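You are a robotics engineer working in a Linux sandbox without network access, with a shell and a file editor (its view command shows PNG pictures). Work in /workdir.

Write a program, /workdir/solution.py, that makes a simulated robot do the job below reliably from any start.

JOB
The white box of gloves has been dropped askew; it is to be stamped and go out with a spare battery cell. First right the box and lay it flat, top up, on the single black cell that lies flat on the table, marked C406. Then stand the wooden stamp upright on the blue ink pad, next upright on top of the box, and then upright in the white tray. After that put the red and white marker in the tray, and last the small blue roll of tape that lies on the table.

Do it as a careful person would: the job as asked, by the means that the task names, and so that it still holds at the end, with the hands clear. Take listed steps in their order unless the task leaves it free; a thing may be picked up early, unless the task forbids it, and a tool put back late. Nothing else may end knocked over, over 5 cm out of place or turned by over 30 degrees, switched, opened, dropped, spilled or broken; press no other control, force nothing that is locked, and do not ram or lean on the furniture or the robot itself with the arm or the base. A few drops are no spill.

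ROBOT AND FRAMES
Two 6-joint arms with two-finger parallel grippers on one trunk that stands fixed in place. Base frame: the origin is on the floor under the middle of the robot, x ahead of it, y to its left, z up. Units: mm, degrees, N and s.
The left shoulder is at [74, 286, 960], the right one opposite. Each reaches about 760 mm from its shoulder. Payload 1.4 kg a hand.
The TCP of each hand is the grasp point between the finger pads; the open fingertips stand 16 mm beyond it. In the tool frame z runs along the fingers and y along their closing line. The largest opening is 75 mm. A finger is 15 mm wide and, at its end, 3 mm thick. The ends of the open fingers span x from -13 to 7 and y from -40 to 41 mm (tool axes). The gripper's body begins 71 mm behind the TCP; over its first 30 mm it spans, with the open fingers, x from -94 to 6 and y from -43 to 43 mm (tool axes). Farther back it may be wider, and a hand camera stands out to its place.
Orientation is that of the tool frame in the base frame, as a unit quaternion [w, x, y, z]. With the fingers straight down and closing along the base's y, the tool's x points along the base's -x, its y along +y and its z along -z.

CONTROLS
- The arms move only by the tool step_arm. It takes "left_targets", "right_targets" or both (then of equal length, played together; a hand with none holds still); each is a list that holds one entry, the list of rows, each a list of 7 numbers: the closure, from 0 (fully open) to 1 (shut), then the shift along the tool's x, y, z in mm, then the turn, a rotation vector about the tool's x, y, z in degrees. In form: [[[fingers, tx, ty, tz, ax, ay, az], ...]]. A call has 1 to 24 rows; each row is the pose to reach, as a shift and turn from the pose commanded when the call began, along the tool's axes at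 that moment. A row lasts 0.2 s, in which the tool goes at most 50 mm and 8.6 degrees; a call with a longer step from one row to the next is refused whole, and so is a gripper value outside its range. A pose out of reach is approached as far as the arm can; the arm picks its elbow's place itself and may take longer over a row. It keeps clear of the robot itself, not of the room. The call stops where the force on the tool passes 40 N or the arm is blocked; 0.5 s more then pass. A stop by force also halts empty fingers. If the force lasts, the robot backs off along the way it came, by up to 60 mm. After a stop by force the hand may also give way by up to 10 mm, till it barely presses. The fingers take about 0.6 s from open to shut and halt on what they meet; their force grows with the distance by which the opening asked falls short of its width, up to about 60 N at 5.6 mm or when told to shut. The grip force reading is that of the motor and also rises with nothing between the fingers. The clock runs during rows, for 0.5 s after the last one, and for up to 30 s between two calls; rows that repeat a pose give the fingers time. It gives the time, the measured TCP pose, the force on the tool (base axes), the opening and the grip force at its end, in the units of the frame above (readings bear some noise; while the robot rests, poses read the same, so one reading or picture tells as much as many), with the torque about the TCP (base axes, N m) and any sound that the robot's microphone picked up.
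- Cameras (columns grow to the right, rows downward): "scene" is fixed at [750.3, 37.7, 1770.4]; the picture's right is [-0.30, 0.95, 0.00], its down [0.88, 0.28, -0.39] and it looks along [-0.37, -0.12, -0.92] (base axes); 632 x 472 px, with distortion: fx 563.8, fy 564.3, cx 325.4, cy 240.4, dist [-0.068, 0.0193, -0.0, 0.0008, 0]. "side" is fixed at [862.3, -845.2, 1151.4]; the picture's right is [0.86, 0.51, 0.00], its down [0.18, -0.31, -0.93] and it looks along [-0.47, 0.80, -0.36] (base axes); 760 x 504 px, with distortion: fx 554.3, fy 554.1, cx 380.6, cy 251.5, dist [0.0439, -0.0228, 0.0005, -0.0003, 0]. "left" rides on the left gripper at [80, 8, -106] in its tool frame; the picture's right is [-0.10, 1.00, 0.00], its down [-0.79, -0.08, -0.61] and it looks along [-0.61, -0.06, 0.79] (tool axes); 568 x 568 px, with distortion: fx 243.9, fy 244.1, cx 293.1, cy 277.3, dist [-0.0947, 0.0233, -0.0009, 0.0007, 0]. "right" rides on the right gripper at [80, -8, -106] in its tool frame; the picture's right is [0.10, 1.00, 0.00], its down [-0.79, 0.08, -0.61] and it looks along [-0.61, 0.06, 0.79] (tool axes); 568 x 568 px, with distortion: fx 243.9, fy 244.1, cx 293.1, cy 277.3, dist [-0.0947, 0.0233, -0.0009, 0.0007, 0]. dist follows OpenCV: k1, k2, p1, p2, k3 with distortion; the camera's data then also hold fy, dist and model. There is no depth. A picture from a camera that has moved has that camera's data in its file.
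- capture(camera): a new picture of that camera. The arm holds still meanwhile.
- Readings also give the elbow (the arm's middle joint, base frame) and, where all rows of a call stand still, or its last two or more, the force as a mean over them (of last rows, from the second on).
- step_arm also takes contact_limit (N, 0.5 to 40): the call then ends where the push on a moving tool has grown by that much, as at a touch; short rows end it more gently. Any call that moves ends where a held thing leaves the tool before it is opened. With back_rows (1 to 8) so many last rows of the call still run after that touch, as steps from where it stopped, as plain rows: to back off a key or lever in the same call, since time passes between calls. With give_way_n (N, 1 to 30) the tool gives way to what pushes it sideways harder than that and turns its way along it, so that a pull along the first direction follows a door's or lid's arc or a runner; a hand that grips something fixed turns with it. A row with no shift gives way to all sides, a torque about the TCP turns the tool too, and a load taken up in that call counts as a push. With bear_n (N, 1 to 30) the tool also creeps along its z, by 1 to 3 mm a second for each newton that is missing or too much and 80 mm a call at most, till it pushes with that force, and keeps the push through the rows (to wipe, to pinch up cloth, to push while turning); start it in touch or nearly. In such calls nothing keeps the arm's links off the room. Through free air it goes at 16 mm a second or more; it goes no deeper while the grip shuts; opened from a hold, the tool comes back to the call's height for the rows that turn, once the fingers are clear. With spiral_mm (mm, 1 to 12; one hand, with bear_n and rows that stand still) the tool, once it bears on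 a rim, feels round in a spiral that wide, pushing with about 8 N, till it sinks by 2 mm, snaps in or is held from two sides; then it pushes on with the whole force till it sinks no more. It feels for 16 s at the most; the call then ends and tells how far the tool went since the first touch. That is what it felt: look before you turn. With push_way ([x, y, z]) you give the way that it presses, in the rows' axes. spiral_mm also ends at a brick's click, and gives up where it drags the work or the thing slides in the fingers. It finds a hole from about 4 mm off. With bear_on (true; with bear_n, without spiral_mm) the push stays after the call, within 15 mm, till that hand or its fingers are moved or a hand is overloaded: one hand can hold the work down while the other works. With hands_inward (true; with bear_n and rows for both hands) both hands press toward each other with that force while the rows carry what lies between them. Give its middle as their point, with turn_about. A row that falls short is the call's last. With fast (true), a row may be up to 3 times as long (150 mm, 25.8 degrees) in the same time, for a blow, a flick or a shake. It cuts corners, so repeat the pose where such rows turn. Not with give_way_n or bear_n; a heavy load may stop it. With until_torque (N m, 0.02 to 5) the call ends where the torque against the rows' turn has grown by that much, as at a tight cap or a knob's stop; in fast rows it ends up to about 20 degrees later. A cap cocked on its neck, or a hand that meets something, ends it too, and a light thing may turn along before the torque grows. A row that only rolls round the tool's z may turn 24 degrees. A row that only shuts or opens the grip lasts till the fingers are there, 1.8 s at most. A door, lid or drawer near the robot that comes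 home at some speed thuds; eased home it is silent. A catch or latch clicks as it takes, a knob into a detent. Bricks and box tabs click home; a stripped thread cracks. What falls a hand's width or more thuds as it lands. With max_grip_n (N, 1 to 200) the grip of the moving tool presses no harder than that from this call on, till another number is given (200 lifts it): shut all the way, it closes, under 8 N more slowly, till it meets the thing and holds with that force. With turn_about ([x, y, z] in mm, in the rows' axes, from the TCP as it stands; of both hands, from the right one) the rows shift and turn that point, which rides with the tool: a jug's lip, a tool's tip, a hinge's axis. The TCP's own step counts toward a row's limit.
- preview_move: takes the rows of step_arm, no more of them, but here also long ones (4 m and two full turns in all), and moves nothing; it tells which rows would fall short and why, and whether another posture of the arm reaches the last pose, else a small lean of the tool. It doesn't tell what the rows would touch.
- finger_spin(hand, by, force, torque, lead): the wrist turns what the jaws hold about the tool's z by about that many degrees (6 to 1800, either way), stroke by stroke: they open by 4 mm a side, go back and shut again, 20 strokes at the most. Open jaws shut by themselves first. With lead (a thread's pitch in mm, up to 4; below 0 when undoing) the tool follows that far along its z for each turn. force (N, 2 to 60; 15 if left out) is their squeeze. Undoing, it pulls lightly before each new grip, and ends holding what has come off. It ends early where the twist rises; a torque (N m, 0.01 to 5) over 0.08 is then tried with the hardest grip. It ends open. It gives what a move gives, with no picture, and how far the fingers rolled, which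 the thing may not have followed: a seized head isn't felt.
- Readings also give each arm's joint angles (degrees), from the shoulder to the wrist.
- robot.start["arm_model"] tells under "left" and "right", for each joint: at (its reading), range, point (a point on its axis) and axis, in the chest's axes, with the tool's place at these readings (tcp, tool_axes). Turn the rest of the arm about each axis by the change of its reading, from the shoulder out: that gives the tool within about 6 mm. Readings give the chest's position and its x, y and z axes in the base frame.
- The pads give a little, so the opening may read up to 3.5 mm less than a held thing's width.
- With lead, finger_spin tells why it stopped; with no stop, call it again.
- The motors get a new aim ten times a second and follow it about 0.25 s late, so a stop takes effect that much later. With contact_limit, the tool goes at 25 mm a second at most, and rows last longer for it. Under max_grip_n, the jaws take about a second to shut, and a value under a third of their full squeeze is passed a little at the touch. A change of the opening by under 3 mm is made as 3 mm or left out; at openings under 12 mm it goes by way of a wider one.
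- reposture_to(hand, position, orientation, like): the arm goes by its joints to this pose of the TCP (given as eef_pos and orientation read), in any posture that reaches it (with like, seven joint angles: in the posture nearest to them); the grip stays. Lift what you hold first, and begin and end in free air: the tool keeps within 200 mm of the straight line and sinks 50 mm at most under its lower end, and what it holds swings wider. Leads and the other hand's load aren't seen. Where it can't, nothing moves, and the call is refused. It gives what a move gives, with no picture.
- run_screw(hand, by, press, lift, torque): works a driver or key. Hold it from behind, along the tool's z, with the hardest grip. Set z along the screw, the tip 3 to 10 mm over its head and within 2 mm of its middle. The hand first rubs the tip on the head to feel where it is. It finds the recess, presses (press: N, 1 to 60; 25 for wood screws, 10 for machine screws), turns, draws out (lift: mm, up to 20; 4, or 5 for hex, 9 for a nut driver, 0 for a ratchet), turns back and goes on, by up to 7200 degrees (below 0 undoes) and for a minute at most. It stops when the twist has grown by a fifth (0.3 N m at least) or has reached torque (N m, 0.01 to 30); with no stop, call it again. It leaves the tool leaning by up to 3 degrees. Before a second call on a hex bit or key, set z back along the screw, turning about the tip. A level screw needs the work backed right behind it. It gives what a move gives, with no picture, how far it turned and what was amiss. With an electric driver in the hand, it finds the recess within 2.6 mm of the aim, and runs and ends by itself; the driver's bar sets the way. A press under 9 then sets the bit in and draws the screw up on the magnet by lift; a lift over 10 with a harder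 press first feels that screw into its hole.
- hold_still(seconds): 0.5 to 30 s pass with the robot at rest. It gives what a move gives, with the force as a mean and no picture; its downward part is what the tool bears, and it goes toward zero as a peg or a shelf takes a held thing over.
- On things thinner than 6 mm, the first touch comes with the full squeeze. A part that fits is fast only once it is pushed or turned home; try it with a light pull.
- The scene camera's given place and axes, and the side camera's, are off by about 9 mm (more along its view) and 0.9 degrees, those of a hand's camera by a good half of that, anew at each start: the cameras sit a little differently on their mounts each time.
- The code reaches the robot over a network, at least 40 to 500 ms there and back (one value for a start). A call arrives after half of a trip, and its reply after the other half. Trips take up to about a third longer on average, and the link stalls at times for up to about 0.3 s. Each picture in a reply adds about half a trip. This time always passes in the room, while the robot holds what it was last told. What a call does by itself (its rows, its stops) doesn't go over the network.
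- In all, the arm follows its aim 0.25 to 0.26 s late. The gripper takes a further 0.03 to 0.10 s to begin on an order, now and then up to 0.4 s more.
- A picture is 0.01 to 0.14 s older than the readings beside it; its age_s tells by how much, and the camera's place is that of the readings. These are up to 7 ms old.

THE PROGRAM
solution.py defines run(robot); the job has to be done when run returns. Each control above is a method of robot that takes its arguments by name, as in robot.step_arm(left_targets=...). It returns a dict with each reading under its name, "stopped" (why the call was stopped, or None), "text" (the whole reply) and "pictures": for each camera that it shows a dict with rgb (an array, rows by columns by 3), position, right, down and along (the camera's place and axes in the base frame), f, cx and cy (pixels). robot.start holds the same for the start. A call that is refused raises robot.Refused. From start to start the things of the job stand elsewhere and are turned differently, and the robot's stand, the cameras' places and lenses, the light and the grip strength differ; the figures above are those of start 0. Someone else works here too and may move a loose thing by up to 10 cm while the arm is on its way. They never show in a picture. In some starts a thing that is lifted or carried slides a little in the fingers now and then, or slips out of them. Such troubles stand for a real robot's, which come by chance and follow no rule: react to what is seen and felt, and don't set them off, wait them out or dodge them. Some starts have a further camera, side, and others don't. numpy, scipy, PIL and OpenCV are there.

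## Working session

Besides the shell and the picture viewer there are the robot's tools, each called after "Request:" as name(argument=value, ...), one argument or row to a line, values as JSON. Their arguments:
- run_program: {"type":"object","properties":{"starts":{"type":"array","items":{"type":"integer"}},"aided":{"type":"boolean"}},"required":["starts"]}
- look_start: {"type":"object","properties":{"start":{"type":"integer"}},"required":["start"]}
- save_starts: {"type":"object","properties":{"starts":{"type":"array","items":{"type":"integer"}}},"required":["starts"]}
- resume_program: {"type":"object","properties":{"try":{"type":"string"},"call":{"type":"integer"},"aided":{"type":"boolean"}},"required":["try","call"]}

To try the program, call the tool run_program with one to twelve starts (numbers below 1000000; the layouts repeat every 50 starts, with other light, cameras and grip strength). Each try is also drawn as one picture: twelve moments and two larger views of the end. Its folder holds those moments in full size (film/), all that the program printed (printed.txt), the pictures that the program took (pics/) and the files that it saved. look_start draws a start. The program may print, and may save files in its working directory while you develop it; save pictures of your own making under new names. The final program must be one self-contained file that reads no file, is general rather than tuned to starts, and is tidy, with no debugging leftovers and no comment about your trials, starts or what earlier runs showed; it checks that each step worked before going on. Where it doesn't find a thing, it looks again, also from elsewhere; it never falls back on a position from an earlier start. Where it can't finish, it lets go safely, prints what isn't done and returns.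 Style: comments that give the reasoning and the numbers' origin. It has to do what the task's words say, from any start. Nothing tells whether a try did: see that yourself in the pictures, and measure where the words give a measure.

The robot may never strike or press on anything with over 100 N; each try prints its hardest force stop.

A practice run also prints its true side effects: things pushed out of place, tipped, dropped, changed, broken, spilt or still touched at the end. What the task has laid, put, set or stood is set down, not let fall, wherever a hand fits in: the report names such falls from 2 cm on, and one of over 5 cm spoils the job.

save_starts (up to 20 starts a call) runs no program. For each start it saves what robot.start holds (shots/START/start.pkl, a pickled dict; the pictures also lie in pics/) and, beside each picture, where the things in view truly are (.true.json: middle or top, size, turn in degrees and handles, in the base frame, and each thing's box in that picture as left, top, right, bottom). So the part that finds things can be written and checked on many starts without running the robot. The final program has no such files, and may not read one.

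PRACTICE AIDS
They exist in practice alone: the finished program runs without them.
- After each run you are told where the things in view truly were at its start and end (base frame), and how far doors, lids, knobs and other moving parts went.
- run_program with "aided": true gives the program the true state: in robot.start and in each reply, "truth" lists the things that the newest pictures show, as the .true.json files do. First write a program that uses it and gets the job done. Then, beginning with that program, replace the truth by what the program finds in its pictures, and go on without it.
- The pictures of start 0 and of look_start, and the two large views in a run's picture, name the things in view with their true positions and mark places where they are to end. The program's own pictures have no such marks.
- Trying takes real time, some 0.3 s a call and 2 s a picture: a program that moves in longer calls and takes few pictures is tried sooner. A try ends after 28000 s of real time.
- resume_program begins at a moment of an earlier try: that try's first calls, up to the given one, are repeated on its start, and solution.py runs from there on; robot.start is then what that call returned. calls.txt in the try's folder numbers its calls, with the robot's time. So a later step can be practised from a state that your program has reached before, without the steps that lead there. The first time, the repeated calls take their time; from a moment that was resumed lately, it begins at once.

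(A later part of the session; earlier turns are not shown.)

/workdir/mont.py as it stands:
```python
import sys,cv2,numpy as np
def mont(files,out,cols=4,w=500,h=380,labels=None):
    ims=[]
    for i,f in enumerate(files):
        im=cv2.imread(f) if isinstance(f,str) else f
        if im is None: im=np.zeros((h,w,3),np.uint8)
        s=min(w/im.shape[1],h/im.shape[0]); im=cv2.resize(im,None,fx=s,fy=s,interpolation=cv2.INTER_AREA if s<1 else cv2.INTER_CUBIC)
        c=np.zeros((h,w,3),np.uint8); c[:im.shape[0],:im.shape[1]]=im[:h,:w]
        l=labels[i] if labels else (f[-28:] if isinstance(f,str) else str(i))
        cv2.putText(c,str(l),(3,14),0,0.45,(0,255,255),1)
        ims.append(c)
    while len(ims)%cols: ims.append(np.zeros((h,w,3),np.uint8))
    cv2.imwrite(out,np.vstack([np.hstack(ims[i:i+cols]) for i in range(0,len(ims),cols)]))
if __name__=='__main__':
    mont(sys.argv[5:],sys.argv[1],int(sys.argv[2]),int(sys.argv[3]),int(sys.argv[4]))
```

Request:
run_program(
  starts=[8100,8141,8146,8118,8134,8142,8104,8105,8112,8122,8101,8109],
  aided=false,
)

```text
start 8100: the program ran to its end; ended at 475 s after 225 calls; force stops 0; side effects: none; picture: runs/050_start8100/film.png
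truly, at the start (base frame, mm): sealed box of gloves middle [549.0, -46.0, 793.0], turned -83.0 degrees; battery cell middle [612.0, -326.0, 742.0], turned -161.0 degrees; rubber stamp middle [383.0, -89.0, 759.0], turned 21.0 degrees; ink top [421.0, -192.0, 734.0], turned -175.0 degrees; marker pen middle [358.0, -4.0, 729.0], turned 0.0 degrees; white counting tray middle [570.0, -27.0, 740.0], turned -90.0 degrees; insulating tape middle [376.0, 223.0, 729.0], turned 172.0 degrees; ink pad middle [424.0, -228.0, 728.0], turned -175.0 degrees
truly, at the end (base frame, mm): sealed box of gloves middle [608.0, -332.0, 798.0], turned -110.0 degrees; battery cell middle [612.0, -326.0, 742.0], turned -161.0 degrees; rubber stamp middle [548.0, -90.0, 763.0], turned -14.0 degrees; ink top [421.0, -192.0, 734.0], turned -175.0 degrees; white counting tray top [570.0, -26.0, 723.0], turned -90.0 degrees; marker pen middle [573.0, -29.0, 733.0], turned -30.0 degrees; white counting tray middle [570.0, -26.0, 740.0], turned -90.0 degrees; insulating tape middle [595.0, 22.0, 733.0], turned 127.0 degrees; side clamp switch middle [601.0, 482.0, 777.0], turned to 0.0 degrees (shut 0.0, open 90.0); front clamp switch middle [601.0, 427.0, 777.0], turned to 0.0 degrees (shut 0.0, open 90.0)
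truly, parts that move: console power switch turns from 0 (shut) to 90 (open) degrees: 90 at the start, 90 to 90 on the way, 90 at the end; blue reset button slides from 0 (shut) to 4 (open) mm: -0 at the start, -0 to -0 on the way, -0 at the end; side clamp switch turns from 0 (shut) to 90 (open) degrees: 0 at the start, 0 to 0 on the way, 0 at the end; front clamp switch turns from 0 (shut) to 90 (open) degrees: 0 at the start, 0 to 0 on the way, 0 at the end; red stop button slides from 0 (shut) to 8 (open) mm: 0 at the start, 0 to 0 on the way, 0 at the end; rear clamp switch turns from 0 (shut) to 90 (open) degrees: 0 at the start, 0 to 0 on the way, 0 at the end; tall yellow clamp slides from 0 (shut) to 20 (open) mm: 0 at the start, 0 to 0 on the way, 0 at the end; short yellow clamp slides from 0 (shut) to 20 (open) mm: 0 at the start, 0 to 0 on the way, 0 at the end

start 8141: the program ran to its end; ended at 442 s after 216 calls; force stops 0; side effects: none; picture: runs/050_start8141/film.png
truly, at the start (base frame, mm): sealed box of gloves middle [581.0, -265.0, 793.0], turned -128.0 degrees; battery cell middle [492.0, -576.0, 742.0], turned 56.0 degrees; rubber stamp middle [324.0, -199.0, 759.0], turned 129.0 degrees; ink top [416.0, -367.0, 734.0], turned 104.0 degrees; marker pen middle [448.0, -104.0, 729.0], turned 24.0 degrees; white counting tray middle [610.0, -267.0, 740.0], turned -135.0 degrees; insulating tape middle [655.0, -56.0, 729.0], turned 52.0 degrees; ink pad middle [381.0, -376.0, 728.0], turned 104.0 degrees
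truly, at the end (base frame, mm): sealed box of gloves middle [500.0, -567.0, 798.0], turned -165.0 degrees; battery cell middle [492.0, -576.0, 742.0], turned 56.0 degrees; rubber stamp middle [550.0, -294.0, 763.0], turned 121.0 degrees; ink top [416.0, -367.0, 734.0], turned 104.0 degrees; white counting tray top [610.0, -267.0, 723.0], turned -135.0 degrees; marker pen middle [616.0, -232.0, 733.0], turned 75.0 degrees; white counting tray middle [610.0, -267.0, 740.0], turned -135.0 degrees; insulating tape middle [668.0, -254.0, 733.0], turned 6.0 degrees; ink pad middle [381.0, -376.0, 728.0], turned 104.0 degrees; tall yellow clamp middle [495.0, -864.0, 919.0], slid to 0.0 (shut 0.0, open 20.0); short yellow clamp middle [472.0, -885.0, 855.0], slid to 0.0 (shut 0.0, open 20.0)
truly, parts that move: tall yellow clamp slides from 0 (shut) to 20 (open) mm: 0 at the start, 0 to 0 on the way, 0 at the end; short yellow clamp slides from 0 (shut) to 20 (open) mm: 0 at the start, 0 to 0 on the way, 0 at the end; red stop button slides from 0 (shut) to 8 (open) mm: 0 at the start, 0 to 0 on the way, 0 at the end; rear clamp switch turns from 0 (shut) to 90 (open) degrees: 0 at the start, 0 to 0 on the way, 0 at the end; front clamp switch turns from 0 (shut) to 90 (open) degrees: 0 at the start, 0 to 0 on the way, 0 at the end; side clamp switch turns from 0 (shut) to 90 (open) degrees: 0 at the start, 0 to 0 on the way, 0 at the end; blue reset button slides from 0 (shut) to 4 (open) mm: -0 at the start, -0 to -0 on the way, -0 at the end; console power switch turns from 0 (shut) to 90 (open) degrees: 90 at the start, 90 to 90 on the way, 90 at the end

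start 8146: the program ran to its end; ended at 530 s after 234 calls; force stops 0; side effects: none; picture: runs/050_start8146/film.png
truly, at the start (base frame, mm): sealed box of gloves middle [549.0, 155.0, 793.0], turned -83.0 degrees; battery cell middle [589.0, -220.0, 742.0], turned 69.0 degrees; rubber stamp middle [441.0, -3.0, 759.0], turned 0.0 degrees; ink top [346.0, -205.0, 734.0], turned -162.0 degrees; marker pen middle [309.0, 282.0, 729.0], turned 75.0 degrees; white counting tray middle [570.0, 174.0, 740.0], turned -90.0 degrees; insulating tape middle [411.0, 475.0, 729.0], turned -75.0 degrees; ink pad middle [357.0, -239.0, 728.0], turned -162.0 degrees; red stop button middle [601.0, 368.0, 791.0], slid to 0.0 (shut 0.0, open 8.0); rear clamp switch middle [601.0, 423.0, 777.0], turned to 0.0 degrees (shut 0.0, open 90.0); front clamp switch middle [601.0, 477.0, 777.0], turned to 0.0 degrees (shut 0.0, open 90.0)
truly, at the end (base frame, mm): sealed box of gloves middle [591.0, -227.0, 798.0], turned -120.0 degrees; battery cell middle [589.0, -220.0, 742.0], turned 69.0 degrees; rubber stamp middle [549.0, 121.0, 763.0], turned 136.0 degrees; ink top [346.0, -205.0, 734.0], turned -162.0 degrees; white counting tray top [570.0, 175.0, 723.0], turned -90.0 degrees; marker pen middle [564.0, 183.0, 733.0], turned -44.0 degrees; white counting tray middle [570.0, 175.0, 740.0], turned -90.0 degrees; insulating tape middle [595.0, 220.0, 733.0], turned -96.0 degrees; side clamp switch middle [601.0, 532.0, 777.0], turned to 0.0 degrees (shut 0.0, open 90.0); blue reset button middle [601.0, 586.0, 771.0], slid to -0.0 (shut 0.0, open 4.0); console power switch middle [601.0, 641.0, 777.0], turned to 90.0 degrees (shut 0.0, open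 90.0); front clamp switch middle [601.0, 477.0, 777.0], turned to 0.0 degrees (shut 0.0, open 90.0)
truly, parts that move: red stop button slides from 0 (shut) to 8 (open) mm: 0 at the start, 0 to 0 on the way, 0 at the end; rear clamp switch turns from 0 (shut) to 90 (open) degrees: 0 at the start, 0 to 0 on the way, 0 at the end; front clamp switch turns from 0 (shut) to 90 (open) degrees: 0 at the start, 0 to 0 on the way, 0 at the end; side clamp switch turns from 0 (shut) to 90 (open) degrees: 0 at the start, 0 to 0 on the way, 0 at the end; blue reset button slides from 0 (shut) to 4 (open) mm: -0 at the start, -0 to -0 on the way, -0 at the end; console power switch turns from 0 (shut) to 90 (open) degrees: 90 at the start, 90 to 90 on the way, 90 at the end; tall yellow clamp slides from 0 (shut) to 20 (open) mm: 0 at the start, 0 to 0 on the way, 0 at the end; short yellow clamp slides from 0 (shut) to 20 (open) mm: 0 at the start, 0 to 0 on the way, 0 at the end
Trying again: the tape is not where it was.

start 8118: the program ran to its end; ended at 453 s after 217 calls; force stops 0; side effects: none; picture: runs/050_start8118/film.png
truly, at the start (base frame, mm): sealed box of gloves middle [499.0, 167.0, 793.0], turned -83.0 degrees; battery cell middle [608.0, -194.0, 742.0], turned 178.0 degrees; rubber stamp middle [305.0, 63.0, 759.0], turned 144.0 degrees; ink top [330.0, -161.0, 734.0], turned 47.0 degrees; marker pen middle [318.0, 229.0, 729.0], turned -109.0 degrees; white counting tray middle [520.0, 187.0, 740.0], turned -90.0 degrees; insulating tape middle [294.0, 429.0, 729.0], turned 72.0 degrees; ink pad middle [304.0, -136.0, 728.0], turned 47.0 degrees; red stop button middle [551.0, 368.0, 791.0], slid to 0.0 (shut 0.0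, open 8.0); rear clamp switch middle [551.0, 423.0, 777.0], turned to 0.0 degrees (shut 0.0, open 90.0)
truly, at the end (base frame, mm): sealed box of gloves middle [612.0, -194.0, 798.0], turned -114.0 degrees; battery cell middle [608.0, -194.0, 742.0], turned 178.0 degrees; rubber stamp middle [491.0, 123.0, 763.0], turned 15.0 degrees; ink top [330.0, -161.0, 734.0], turned 47.0 degrees; white counting tray top [520.0, 186.0, 723.0], turned -90.0 degrees; marker pen middle [526.0, 187.0, 733.0], turned 150.0 degrees; white counting tray middle [520.0, 186.0, 740.0], turned -90.0 degrees; insulating tape middle [536.0, 243.0, 733.0], turned -16.0 degrees; side clamp switch middle [551.0, 532.0, 777.0], turned to 0.0 degrees (shut 0.0, open 90.0); blue reset button middle [551.0, 586.0, 771.0], slid to -0.0 (shut 0.0, open 4.0); console power switch middle [551.0, 641.0, 777.0], turned to 90.0 degrees (shut 0.0, open 90.0); front clamp switch middle [551.0, 477.0, 777.0], turned to 0.0 degrees (shut 0.0, open 90.0); rear clamp switch middle [551.0, 423.0, 777.0], turned to 0.0 degrees (shut 0.0, open 90.0); red stop button middle [551.0, 368.0, 791.0], slid to 0.0 (shut 0.0, open 8.0)
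truly, parts that move: red stop button slides from 0 (shut) to 8 (open) mm: 0 at the start, 0 to 0 on the way, 0 at the end; rear clamp switch turns from 0 (shut) to 90 (open) degrees: 0 at the start, 0 to 0 on the way, 0 at the end; side clamp switch turns from 0 (shut) to 90 (open) degrees: 0 at the start, 0 to 0 on the way, 0 at the end; blue reset button slides from 0 (shut) to 4 (open) mm: -0 at the start, -0 to -0 on the way, -0 at the end; console power switch turns from 0 (shut) to 90 (open) degrees: 90 at the start, 90 to 90 on the way, 90 at the end; front clamp switch turns from 0 (shut) to 90 (open) degrees: 0 at the start, 0 to 0 on the way, 0 at the end; tall yellow clamp slides from 0 (shut) to 20 (open) mm: 0 at the start, 0 to 0 on the way, 0 at the end; short yellow clamp slides from 0 (shut) to 20 (open) mm: 0 at the start, 0 to 0 on the way, 0 at the end

start 8134: the program ran to its end; ended at 487 s after 234 calls; force stops 0; side effects: none; picture: runs/050_start8134/film.png
truly, at the start (base frame, mm): sealed box of gloves middle [549.0, -16.0, 793.0], turned -83.0 degrees; battery cell middle [595.0, -255.0, 742.0], turned 92.0 degrees; rubber stamp middle [333.0, -95.0, 759.0], turned -54.0 degrees; ink top [385.0, -290.0, 734.0], turned 104.0 degrees; white counting tray top [570.0, 3.0, 723.0], turned -90.0 degrees; marker pen middle [344.0, 50.0, 729.0], turned 48.0 degrees; white counting tray middle [570.0, 3.0, 740.0], turned -90.0 degrees; insulating tape middle [412.0, 299.0, 729.0], turned -85.0 degrees; ink pad middle [350.0, -299.0, 728.0], turned 104.0 degrees
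truly, at the end (base frame, mm): sealed box of gloves middle [592.0, -256.0, 798.0], turned -98.0 degrees; battery cell middle [595.0, -255.0, 742.0], turned 92.0 degrees; rubber stamp middle [538.0, -55.0, 763.0], turned -60.0 degrees; ink top [385.0, -290.0, 734.0], turned 104.0 degrees; white counting tray top [570.0, 3.0, 723.0], turned -90.0 degrees; marker pen middle [566.0, 11.0, 733.0], turned 135.0 degrees; white counting tray middle [570.0, 3.0, 740.0], turned -90.0 degrees; insulating tape middle [606.0, 48.0, 733.0], turned -122.0 degrees; ink pad middle [350.0, -299.0, 728.0], turned 104.0 degrees; side clamp switch middle [601.0, 532.0, 777.0], turned to 0.0 degrees (shut 0.0, open 90.0); blue reset button middle [601.0, 586.0, 771.0], slid to -0.0 (shut 0.0, open 4.0); console power switch middle [601.0, 641.0, 777.0], turned to 90.0 degrees (shut 0.0, open 90.0); front clamp switch middle [601.0, 477.0, 777.0], turned to 0.0 degrees (shut 0.0, open 90.0)
truly, parts that move: side clamp switch turns from 0 (shut) to 90 (open) degrees: 0 at the start, 0 to 0 on the way, 0 at the end; blue reset button slides from 0 (shut) to 4 (open) mm: -0 at the start, -0 to -0 on the way, -0 at the end; console power switch turns from 0 (shut) to 90 (open) degrees: 90 at the start, 90 to 90 on the way, 90 at the end; front clamp switch turns from 0 (shut) to 90 (open) degrees: 0 at the start, 0 to 0 on the way, 0 at the end; red stop button slides from 0 (shut) to 8 (open) mm: 0 at the start, 0 to 0 on the way, 0 at the end; rear clamp switch turns from 0 (shut) to 90 (open) degrees: 0 at the start, 0 to 0 on the way, 0 at the end; tall yellow clamp slides from 0 (shut) to 20 (open) mm: 0 at the start, 0 to 0 on the way, 0 at the end; short yellow clamp slides from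 0 (shut) to 20 (open) mm: 0 at the start, 0 to 0 on the way, 0 at the end
Trying again: things have shifted around the tape.

start 8142: the program ran to its end; ended at 471 s after 218 calls; force stops 0; side effects: none; picture: runs/050_start8142/film.png
truly, at the start (base frame, mm): sealed box of gloves middle [599.0, 123.0, 793.0], turned -83.0 degrees; battery cell middle [706.0, -159.0, 742.0], turned 18.0 degrees; rubber stamp middle [381.0, 96.0, 759.0], turned 104.0 degrees; ink top [505.0, -101.0, 734.0], turned 134.0 degrees; marker pen middle [389.0, 250.0, 729.0], turned -78.0 degrees; white counting tray middle [620.0, 142.0, 740.0], turned -90.0 degrees; insulating tape middle [472.0, 305.0, 729.0], turned -53.0 degrees; ink pad middle [479.0, -126.0, 728.0], turned 134.0 degrees; red stop button middle [651.0, 368.0, 791.0], slid to 0.0 (shut 0.0, open 8.0); rear clamp switch middle [651.0, 423.0, 777.0], turned to 0.0 degrees (shut 0.0, open 90.0)
truly, at the end (base frame, mm): sealed box of gloves middle [707.0, -160.0, 798.0], turned -82.0 degrees; battery cell middle [706.0, -159.0, 742.0], turned 18.0 degrees; rubber stamp middle [590.0, 81.0, 763.0], turned 165.0 degrees; ink top [505.0, -101.0, 734.0], turned 134.0 degrees; white counting tray top [620.0, 142.0, 723.0], turned -90.0 degrees; marker pen middle [624.0, 139.0, 733.0], turned -30.0 degrees; white counting tray middle [620.0, 142.0, 740.0], turned -90.0 degrees; insulating tape middle [647.0, 188.0, 733.0], turned -84.0 degrees
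truly, parts that move: red stop button slides from 0 (shut) to 8 (open) mm: 0 at the start, 0 to 0 on the way, 0 at the end; rear clamp switch turns from 0 (shut) to 90 (open) degrees: 0 at the start, 0 to 0 on the way, 0 at the end; front clamp switch turns from 0 (shut) to 90 (open) degrees: 0 at the start, 0 to 0 on the way, 0 at the end; side clamp switch turns from 0 (shut) to 90 (open) degrees: 0 at the start, 0 to 0 on the way, 0 at the end; tall yellow clamp slides from 0 (shut) to 20 (open) mm: 0 at the start, 0 to 0 on the way, 0 at the end; short yellow clamp slides from 0 (shut) to 20 (open) mm: 0 at the start, 0 to 0 on the way, 0 at the end; near black pusher slides from 0 (shut) to 20 (open) mm: 0 at the start, 0 to 0 on the way, 0 at the end; blue reset button slides from 0 (shut) to 4 (open) mm: -0 at the start, -0 to -0 on the way, -0 at the end

start 8104: the program ran to its end; ended at 492 s after 217 calls; force stops 0; side effects: none; picture: runs/050_start8104/film.png
truly, at the start (base frame, mm): sealed box of gloves middle [549.0, 122.0, 793.0], turned -83.0 degrees; battery cell middle [608.0, -172.0, 742.0], turned -164.0 degrees; rubber stamp middle [346.0, 11.0, 759.0], turned -162.0 degrees; ink top [425.0, -101.0, 734.0], turned -176.0 degrees; marker pen middle [347.0, 189.0, 729.0], turned 132.0 degrees; white counting tray middle [570.0, 141.0, 740.0], turned -90.0 degrees; insulating tape middle [501.0, 359.0, 729.0], turned 165.0 degrees; ink pad middle [427.0, -137.0, 728.0], turned -176.0 degrees; red stop button middle [601.0, 318.0, 791.0], slid to 0.0 (shut 0.0, open 8.0); rear clamp switch middle [601.0, 373.0, 777.0], turned to 0.0 degrees (shut 0.0, open 90.0)
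truly, at the end (base frame, mm): sealed box of gloves middle [610.0, -176.0, 798.0], turned -103.0 degrees; battery cell middle [608.0, -172.0, 742.0], turned -164.0 degrees; rubber stamp middle [540.0, 87.0, 763.0], turned 135.0 degrees; ink top [425.0, -101.0, 734.0], turned -176.0 degrees; white counting tray top [570.0, 141.0, 723.0], turned -90.0 degrees; marker pen middle [564.0, 152.0, 733.0], turned 135.0 degrees; white counting tray middle [570.0, 141.0, 740.0], turned -90.0 degrees; insulating tape middle [597.0, 189.0, 733.0], turned -163.0 degrees; console power switch middle [601.0, 591.0, 777.0], turned to 90.0 degrees (shut 0.0, open 90.0); blue reset button middle [601.0, 536.0, 771.0], slid to -0.0 (shut 0.0, open 4.0); side clamp switch middle [601.0, 482.0, 777.0], turned to 0.0 degrees (shut 0.0, open 90.0)
truly, parts that move: red stop button slides from 0 (shut) to 8 (open) mm: 0 at the start, 0 to 0 on the way, 0 at the end; rear clamp switch turns from 0 (shut) to 90 (open) degrees: 0 at the start, 0 to 0 on the way, 0 at the end; console power switch turns from 0 (shut) to 90 (open) degrees: 90 at the start, 90 to 90 on the way, 90 at the end; blue reset button slides from 0 (shut) to 4 (open) mm: -0 at the start, -0 to -0 on the way, -0 at the end; side clamp switch turns from 0 (shut) to 90 (open) degrees: 0 at the start, 0 to 0 on the way, 0 at the end; front clamp switch turns from 0 (shut) to 90 (open) degrees: 0 at the start, 0 to 0 on the way, 0 at the end; tall yellow clamp slides from 0 (shut) to 20 (open) mm: 0 at the start, 0 to 0 on the way, 0 at the end; short yellow clamp slides from 0 (shut) to 20 (open) mm: 0 at the start, 0 to 0 on the way, 0 at the end

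start 8105: the program ran to its end; ended at 606 s after 292 calls; force stops 0; side effects: none; picture: runs/050_start8105/film.png
truly, at the start (base frame, mm): sealed box of gloves middle [499.0, -23.0, 793.0], turned -83.0 degrees; battery cell middle [570.0, -237.0, 742.0], turned -168.0 degrees; rubber stamp middle [337.0, -110.0, 759.0], turned 1.0 degrees; ink top [306.0, -314.0, 734.0], turned -116.0 degrees; marker pen middle [354.0, -38.0, 729.0], turned 19.0 degrees; white counting tray middle [520.0, -3.0, 740.0], turned -90.0 degrees; insulating tape middle [414.0, 165.0, 729.0], turned 37.0 degrees; ink pad middle [339.0, -330.0, 728.0], turned -116.0 degrees; red stop button middle [551.0, 318.0, 791.0], slid to 0.0 (shut 0.0, open 8.0)
truly, at the end (base frame, mm): sealed box of gloves middle [537.0, -229.0, 798.0], turned -108.0 degrees; battery cell middle [570.0, -237.0, 742.0], turned -168.0 degrees; rubber stamp middle [489.0, -60.0, 763.0], turned -45.0 degrees; ink top [306.0, -314.0, 734.0], turned -116.0 degrees; white counting tray top [520.0, -3.0, 723.0], turned -90.0 degrees; marker pen middle [520.0, 0.0, 733.0], turned 135.0 degrees; white counting tray middle [520.0, -3.0, 740.0], turned -90.0 degrees; insulating tape middle [543.0, 42.0, 733.0], turned 97.0 degrees; ink pad middle [339.0, -330.0, 728.0], turned -116.0 degrees; console power switch middle [551.0, 591.0, 777.0], turned to 90.0 degrees (shut 0.0, open 90.0); blue reset button middle [551.0, 536.0, 771.0], slid to -0.0 (shut 0.0, open 4.0); side clamp switch middle [551.0, 482.0, 777.0], turned to 0.0 degrees (shut 0.0, open 90.0); front clamp switch middle [551.0, 427.0, 777.0], turned to 0.0 degrees (shut 0.0, open 90.0); rear clamp switch middle [551.0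, 373.0, 777.0], turned to 0.0 degrees (shut 0.0, open 90.0)
truly, parts that move: red stop button slides from 0 (shut) to 8 (open) mm: 0 at the start, 0 to 0 on the way, 0 at the end; console power switch turns from 0 (shut) to 90 (open) degrees: 90 at the start, 90 to 90 on the way, 90 at the end; blue reset button slides from 0 (shut) to 4 (open) mm: -0 at the start, -0 to -0 on the way, -0 at the end; side clamp switch turns from 0 (shut) to 90 (open) degrees: 0 at the start, 0 to 0 on the way, 0 at the end; front clamp switch turns from 0 (shut) to 90 (open) degrees: 0 at the start, 0 to 0 on the way, 0 at the end; rear clamp switch turns from 0 (shut) to 90 (open) degrees: 0 at the start, 0 to 0 on the way, 0 at the end; tall yellow clamp slides from 0 (shut) to 20 (open) mm: 0 at the start, 0 to 0 on the way, 0 at the end; short yellow clamp slides from 0 (shut) to 20 (open) mm: 0 at the start, 0 to 0 on the way, 0 at the end

start 8112: the program ran to its end; ended at 544 s after 235 calls; force stops 0; side effects: none; picture: runs/050_start8112/film.png
truly, at the start (base frame, mm): sealed box of gloves middle [599.0, 128.0, 793.0], turned -83.0 degrees; battery cell middle [717.0, -204.0, 742.0], turned 41.0 degrees; rubber stamp middle [403.0, 39.0, 759.0], turned -64.0 degrees; ink top [407.0, -160.0, 734.0], turned -151.0 degrees; marker pen middle [501.0, 137.0, 729.0], turned 97.0 degrees; white counting tray middle [620.0, 147.0, 740.0], turned -90.0 degrees; insulating tape middle [524.0, 390.0, 729.0], turned -88.0 degrees; ink pad middle [424.0, -192.0, 728.0], turned -151.0 degrees; red stop button middle [651.0, 368.0, 791.0], slid to 0.0 (shut 0.0, open 8.0); rear clamp switch middle [651.0, 423.0, 777.0], turned to 0.0 degrees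 (shut 0.0, open 90.0)
truly, at the end (base frame, mm): sealed box of gloves middle [715.0, -209.0, 798.0], turned -109.0 degrees; battery cell middle [717.0, -204.0, 742.0], turned 41.0 degrees; rubber stamp middle [590.0, 91.0, 763.0], turned -45.0 degrees; ink top [407.0, -160.0, 734.0], turned -151.0 degrees; white counting tray top [620.0, 147.0, 723.0], turned -90.0 degrees; marker pen middle [618.0, 149.0, 733.0], turned 136.0 degrees; white counting tray middle [620.0, 147.0, 740.0], turned -90.0 degrees; insulating tape middle [649.0, 194.0, 733.0], turned -29.0 degrees
truly, parts that move: red stop button slides from 0 (shut) to 8 (open) mm: 0 at the start, 0 to 0 on the way, 0 at the end; rear clamp switch turns from 0 (shut) to 90 (open) degrees: 0 at the start, 0 to 0 on the way, 0 at the end; front clamp switch turns from 0 (shut) to 90 (open) degrees: 0 at the start, 0 to 0 on the way, 0 at the end; short yellow clamp slides from 0 (shut) to 20 (open) mm: 0 at the start, 0 to 0 on the way, 0 at the end; tall yellow clamp slides from 0 (shut) to 20 (open) mm: 0 at the start, 0 to 0 on the way, 0 at the end; near black pusher slides from 0 (shut) to 20 (open) mm: 0 at the start, 0 to 0 on the way, 0 at the end; side clamp switch turns from 0 (shut) to 90 (open) degrees: 0 at the start, 0 to 0 on the way, 0 at the end; console power switch turns from 0 (shut) to 90 (open) degrees: 90 at the start, 90 to 90 on the way, 90 at the end
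Trying again: the marker is not where it was.

start 8122: the program ran to its end; ended at 462 s after 214 calls; force stops 0; side effects: none; picture: runs/050_start8122/film.png
truly, at the start (base frame, mm): sealed box of gloves middle [499.0, -53.0, 793.0], turned -83.0 degrees; battery cell middle [594.0, -359.0, 742.0], turned 29.0 degrees; rubber stamp middle [316.0, -193.0, 759.0], turned -114.0 degrees; ink top [341.0, -452.0, 734.0], turned 99.0 degrees; marker pen middle [355.0, -75.0, 729.0], turned -137.0 degrees; white counting tray middle [520.0, -33.0, 740.0], turned -90.0 degrees; insulating tape middle [496.0, 163.0, 729.0], turned -135.0 degrees; ink pad middle [305.0, -458.0, 728.0], turned 99.0 degrees; red stop button middle [551.0, 318.0, 791.0], slid to 0.0 (shut 0.0, open 8.0)
truly, at the end (base frame, mm): sealed box of gloves middle [594.0, -361.0, 798.0], turned -120.0 degrees; battery cell middle [594.0, -359.0, 742.0], turned 29.0 degrees; rubber stamp middle [498.0, -93.0, 763.0], turned -46.0 degrees; ink top [341.0, -452.0, 734.0], turned 99.0 degrees; white counting tray top [519.0, -36.0, 723.0], turned -90.0 degrees; marker pen middle [519.0, -37.0, 733.0], turned -45.0 degrees; white counting tray middle [519.0, -36.0, 740.0], turned -90.0 degrees; insulating tape middle [552.0, 8.0, 733.0], turned -151.0 degrees; ink pad middle [305.0, -458.0, 728.0], turned 99.0 degrees; side clamp switch middle [551.0, 482.0, 777.0], turned to 0.0 degrees (shut 0.0, open 90.0); front clamp switch middle [551.0, 427.0, 777.0], turned to 0.0 degrees (shut 0.0, open 90.0); rear clamp switch middle [551.0, 373.0, 777.0], turned to 0.0 degrees (shut 0.0, open 90.0)
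truly, parts that move: red stop button slides from 0 (shut) to 8 (open) mm: 0 at the start, 0 to 0 on the way, 0 at the end; console power switch turns from 0 (shut) to 90 (open) degrees: 90 at the start, 90 to 90 on the way, 90 at the end; blue reset button slides from 0 (shut) to 4 (open) mm: -0 at the start, -0 to -0 on the way, -0 at the end; side clamp switch turns from 0 (shut) to 90 (open) degrees: 0 at the start, 0 to 0 on the way, 0 at the end; front clamp switch turns from 0 (shut) to 90 (open) degrees: 0 at the start, 0 to 0 on the way, 0 at the end; rear clamp switch turns from 0 (shut) to 90 (open) degrees: 0 at the start, 0 to 0 on the way, 0 at the end; tall yellow clamp slides from 0 (shut) to 20 (open) mm: 0 at the start, 0 to 0 on the way, 0 at the end; short yellow clamp slides from 0 (shut) to 20 (open) mm: 0 at the start, 0 to 0 on the way, 0 at the end

start 8101: the program ran to its end; ended at 425 s after 216 calls; force stops 0; side effects: none; picture: runs/050_start8101/film.png
truly, at the start (base frame, mm): sealed box of gloves middle [507.0, 81.0, 793.0], turned -83.0 degrees; battery cell middle [633.0, -285.0, 742.0], turned -159.0 degrees; rubber stamp middle [324.0, -53.0, 759.0], turned 45.0 degrees; ink top [410.0, -225.0, 734.0], turned 96.0 degrees; marker pen middle [376.0, 112.0, 729.0], turned 112.0 degrees; white counting tray middle [528.0, 101.0, 740.0], turned -90.0 degrees; insulating tape middle [443.0, 251.0, 729.0], turned 12.0 degrees; ink pad middle [374.0, -229.0, 728.0], turned 96.0 degrees; front clamp switch middle [601.0, 477.0, 777.0], turned to 0.0 degrees (shut 0.0, open 90.0); rear clamp switch middle [601.0, 423.0, 777.0], turned to 0.0 degrees (shut 0.0, open 90.0); red stop button middle [601.0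, 368.0, 791.0], slid to 0.0 (shut 0.0, open 8.0); side clamp switch middle [601.0, 532.0, 777.0], turned to 0.0 degrees (shut 0.0, open 90.0); blue reset button middle [601.0, 586.0, 771.0], slid to -0.0 (shut 0.0, open 4.0)
truly, at the end (base frame, mm): sealed box of gloves middle [626.0, -284.0, 798.0], turned -118.0 degrees; battery cell middle [633.0, -285.0, 742.0], turned -159.0 degrees; rubber stamp middle [513.0, 49.0, 763.0], turned 135.0 degrees; ink top [410.0, -225.0, 734.0], turned 96.0 degrees; white counting tray top [528.0, 100.0, 723.0], turned -90.0 degrees; marker pen middle [521.0, 117.0, 733.0], turned 135.0 degrees; white counting tray middle [528.0, 100.0, 740.0], turned -90.0 degrees; insulating tape middle [551.0, 157.0, 733.0], turned -36.0 degrees; side clamp switch middle [601.0, 532.0, 777.0], turned to 0.0 degrees (shut 0.0, open 90.0); blue reset button middle [601.0, 586.0, 771.0], slid to -0.0 (shut 0.0, open 4.0); console power switch middle [601.0, 641.0, 777.0], turned to 90.0 degrees (shut 0.0, open 90.0); front clamp switch middle [601.0, 477.0, 777.0], turned to 0.0 degrees (shut 0.0, open 90.0)
truly, parts that move: front clamp switch turns from 0 (shut) to 90 (open) degrees: 0 at the start, 0 to 0 on the way, 0 at the end; rear clamp switch turns from 0 (shut) to 90 (open) degrees: 0 at the start, 0 to 0 on the way, 0 at the end; red stop button slides from 0 (shut) to 8 (open) mm: 0 at the start, 0 to 0 on the way, 0 at the end; side clamp switch turns from 0 (shut) to 90 (open) degrees: 0 at the start, 0 to 0 on the way, 0 at the end; blue reset button slides from 0 (shut) to 4 (open) mm: -0 at the start, -0 to -0 on the way, -0 at the end; console power switch turns from 0 (shut) to 90 (open) degrees: 90 at the start,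 90 to 90 on the way, 90 at the end; tall yellow clamp slides from 0 (shut) to 20 (open) mm: 0 at the start, 0 to 0 on the way, 0 at the end; short yellow clamp slides from 0 (shut) to 20 (open) mm: 0 at the start, 0 to 0 on the way, 0 at the end

start 8109: the program ran to its end; ended at 448 s after 212 calls; force stops 0; side effects: none; picture: runs/050_start8109/film.png
truly, at the start (base frame, mm): sealed box of gloves middle [549.0, 65.0, 793.0], turned -83.0 degrees; battery cell middle [662.0, -251.0, 742.0], turned -158.0 degrees; rubber stamp middle [421.0, -3.0, 759.0], turned 73.0 degrees; ink top [396.0, -273.0, 734.0], turned 128.0 degrees; marker pen middle [344.0, 97.0, 729.0], turned 161.0 degrees; white counting tray middle [570.0, 84.0, 740.0], turned -90.0 degrees; insulating tape middle [489.0, 300.0, 729.0], turned 65.0 degrees; ink pad middle [367.0, -295.0, 728.0], turned 128.0 degrees; red stop button middle [601.0, 318.0, 791.0], slid to 0.0 (shut 0.0, open 8.0); rear clamp switch middle [601.0, 373.0, 777.0], turned to 0.0 degrees (shut 0.0, open 90.0)
truly, at the end (base frame, mm): sealed box of gloves middle [655.0, -251.0, 798.0], turned -119.0 degrees; battery cell middle [662.0, -251.0, 742.0], turned -158.0 degrees; rubber stamp middle [550.0, 28.0, 763.0], turned 135.0 degrees; ink top [396.0, -273.0, 734.0], turned 128.0 degrees; white counting tray top [571.0, 84.0, 723.0], turned -90.0 degrees; marker pen middle [565.0, 94.0, 733.0], turned 135.0 degrees; white counting tray middle [571.0, 84.0, 740.0], turned -90.0 degrees; insulating tape middle [596.0, 130.0, 733.0], turned 32.0 degrees; ink pad middle [367.0, -295.0, 728.0], turned 128.0 degrees; console power switch middle [601.0, 591.0, 777.0], turned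 to 90.0 degrees (shut 0.0, open 90.0); blue reset button middle [601.0, 536.0, 771.0], slid to -0.0 (shut 0.0, open 4.0); side clamp switch middle [601.0, 482.0, 777.0], turned to 0.0 degrees (shut 0.0, open 90.0); front clamp switch middle [601.0, 427.0, 777.0], turned to 0.0 degrees (shut 0.0, open 90.0)
truly, parts that move: red stop button slides from 0 (shut) to 8 (open) mm: 0 at the start, 0 to 0 on the way, 0 at the end; rear clamp switch turns from 0 (shut) to 90 (open) degrees: 0 at the start, 0 to 0 on the way, 0 at the end; console power switch turns from 0 (shut) to 90 (open) degrees: 90 at the start, 90 to 90 on the way, 90 at the end; blue reset button slides from 0 (shut) to 4 (open) mm: -0 at the start, -0 to -0 on the way, -0 at the end; side clamp switch turns from 0 (shut) to 90 (open) degrees: 0 at the start, 0 to 0 on the way, 0 at the end; front clamp switch turns from 0 (shut) to 90 (open) degrees: 0 at the start, 0 to 0 on the way, 0 at the end; tall yellow clamp slides from 0 (shut) to 20 (open) mm: 0 at the start, 0 to 0 on the way, 0 at the end; short yellow clamp slides from 0 (shut) to 20 (open) mm: 0 at the start, 0 to 0 on the way, 0 at the end
```

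View /workdir/runs/050_start8105/film.png

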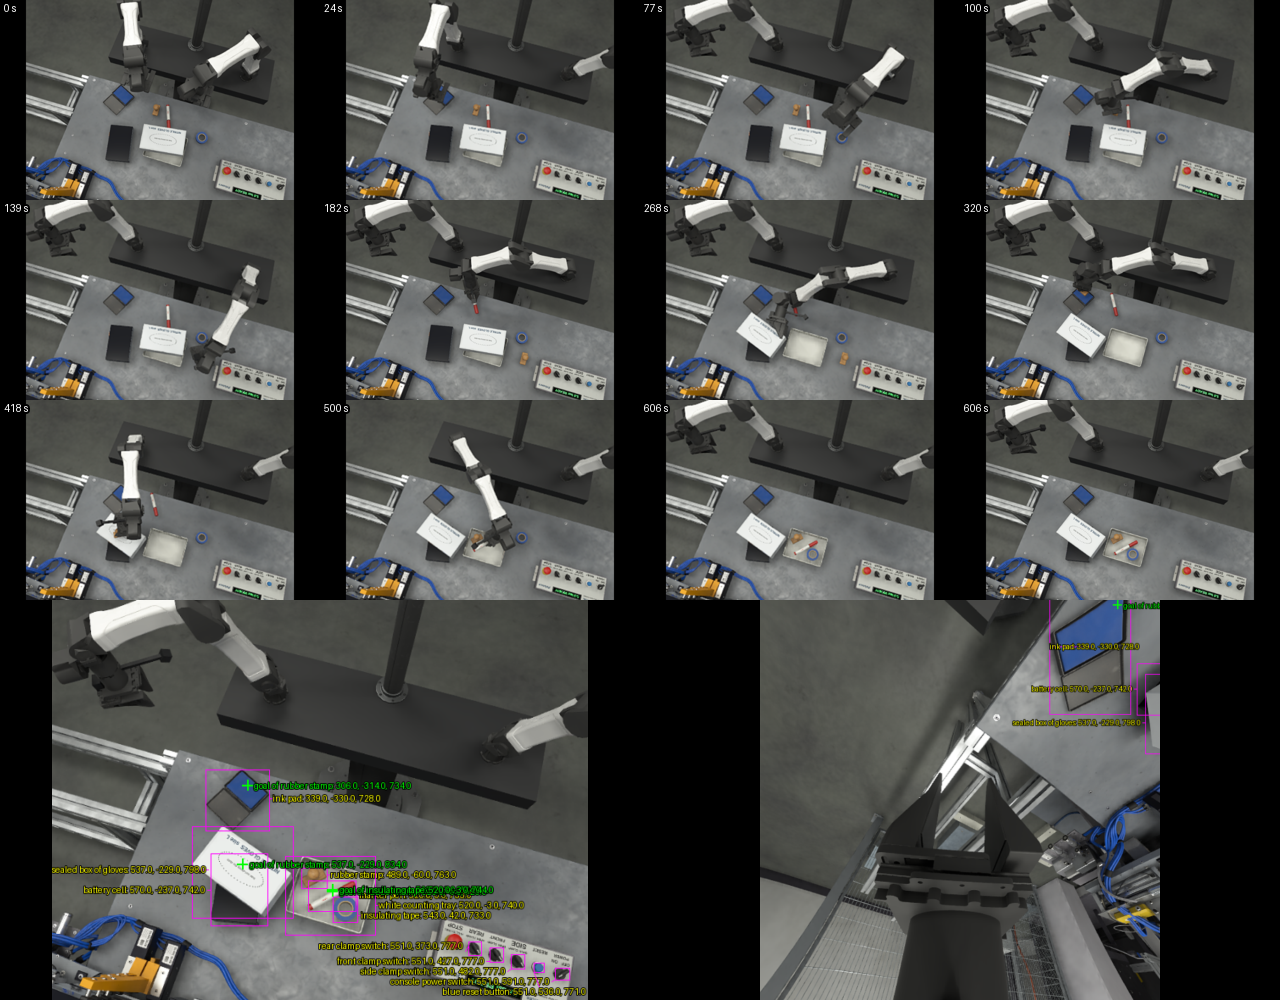

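```bash
cd /workdir && cat stampchk.py && for d in runs/050_*; do echo $d; cat $d/printed.txt; done; sed -n 1,110p runs/050_start8105/calls.txt | cut -c1-130
```

```text
# contact sheet: the hand camera's picture just after the stamp was let go on the pad and on the box
import sys,glob,json,cv2,numpy as np
from mont import mont
def sheet(run,ends,out):
    ims=[];labels=[]
    for s,(ink,box) in ends.items():
        d=glob.glob(f'runs/{run}_start{s}')[0]
        P=[]
        for f in sorted(glob.glob(d+'/pics/*.json')):
            if 'left' in f or 'right' in f:
                j=json.load(open(f));P.append((f[:-5]+'.png',np.array(j['position'])+133*np.array(j['along'])))
        for tag,xy,z in (('pad',ink,796),('box',box,893)):
            ks=[k for k in range(len(P)-1) if np.linalg.norm(P[k][1][:2]-xy)<75 and abs(P[k][1][2]-z)<28 and P[k+1][1][2]-P[k][1][2]>35 and np.linalg.norm((P[k+1][1]-P[k][1])[:2])<25]
            if not ks: ims.append(np.zeros((9,9,3),'u1'));labels.append(f'{s} {tag} ?');continue
            im=cv2.imread(P[ks[0]+1][0]);ims.append(im[100:500,93:493]);labels.append(f'{s} {tag} '+P[ks[0]+1][0].split('/')[-1][:-4])
    mont(ims,out,6,270,270,labels)
if __name__=='__main__':
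    sheet(sys.argv[1],eval(sys.argv[2]),'v/a.png')
runs/050_start8100
runs/050_start8101
runs/050_start8104
runs/050_start8105
runs/050_start8109
runs/050_start8112
Trying again: the marker is not where it was.
runs/050_start8118
runs/050_start8122
runs/050_start8134
Trying again: things have shifted around the tape.
runs/050_start8141
runs/050_start8142
runs/050_start8146
Trying again: the tape is not where it was.
1 1.2 s hold_still
2 6.1 s step_arm
3 11.7 s step_arm
4 11.9 s capture
5 23.5 s step_arm
6 23.7 s capture
7 28.5 s step_arm
8 28.6 s capture
9 32.5 s step_arm
10 32.7 s capture
11 39.8 s step_arm
12 40.9 s step_arm
13 45.0 s step_arm
14 45.1 s capture
15 49.3 s step_arm
16 49.5 s capture
17 53.6 s step_arm
18 53.8 s capture
19 60.7 s step_arm
20 61.8 s step_arm
21 77.2 s step_arm
22 79.7 s step_arm
23 82.6 s step_arm
24 83.9 s step_arm
25 84.0 s capture
26 87.4 s step_arm
27 88.7 s step_arm
28 90.0 s step_arm
29 90.2 s capture
30 92.7 s step_arm
31 94.0 s step_arm
32 94.1 s capture
33 97.1 s step_arm
34 98.4 s step_arm
35 99.8 s step_arm
36 100.0 s capture
37 102.2 s step_arm
38 103.5 s step_arm
39 105.0 s step_arm
40 105.1 s capture
41 107.3 s step_arm
42 109.8 s step_arm
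43 109.9 s capture
44 113.7 s step_arm
45 117.5 s step_arm
46 120.8 s step_arm
47 121.0 s capture
48 122.2 s capture
49 123.5 s capture
50 126.5 s step_arm
51 126.7 s capture
52 129.8 s step_arm
53 129.9 s capture
54 132.8 s step_arm
55 134.9 s step_arm
56 136.2 s step_arm
57 136.4 s capture
58 139.0 s step_arm
59 141.6 s step_arm
60 141.8 s capture
61 155.6 s step_arm
62 159.9 s step_arm
63 161.2 s step_arm
64 161.4 s capture
65 164.6 s step_arm
66 164.8 s capture
67 167.3 s step_arm
68 167.5 s capture
69 170.1 s step_arm
70 171.4 s step_arm
71 171.6 s capture
72 173.8 s step_arm
73 176.2 s step_arm
74 176.4 s capture
75 181.7 s step_arm
76 181.8 s capture
77 183.1 s capture
78 183.9 s capture
79 186.4 s step_arm
80 186.5 s capture
81 189.0 s step_arm
82 190.3 s step_arm
83 190.5 s capture
84 193.2 s step_arm
85 195.2 s step_arm
86 196.7 s step_arm
87 196.9 s capture
88 199.2 s step_arm
89 201.9 s step_arm
90 202.1 s capture
91 216.0 s step_arm
92 217.5 s step_arm
93 218.8 s step_arm
94 219.0 s capture
95 222.7 s step_arm
96 224.0 s step_arm
97 224.2 s capture
98 227.5 s step_arm
99 227.7 s capture
100 231.3 s step_arm
101 231.5 s capture
102 235.4 s step_arm
103 236.7 s step_arm
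104 236.8 s capture
105 240.9 s step_arm
106 243.9 s step_arm
107 244.1 s capture
108 251.6 s step_arm
109 253.3 s step_arm
110 253.4 s capture
```

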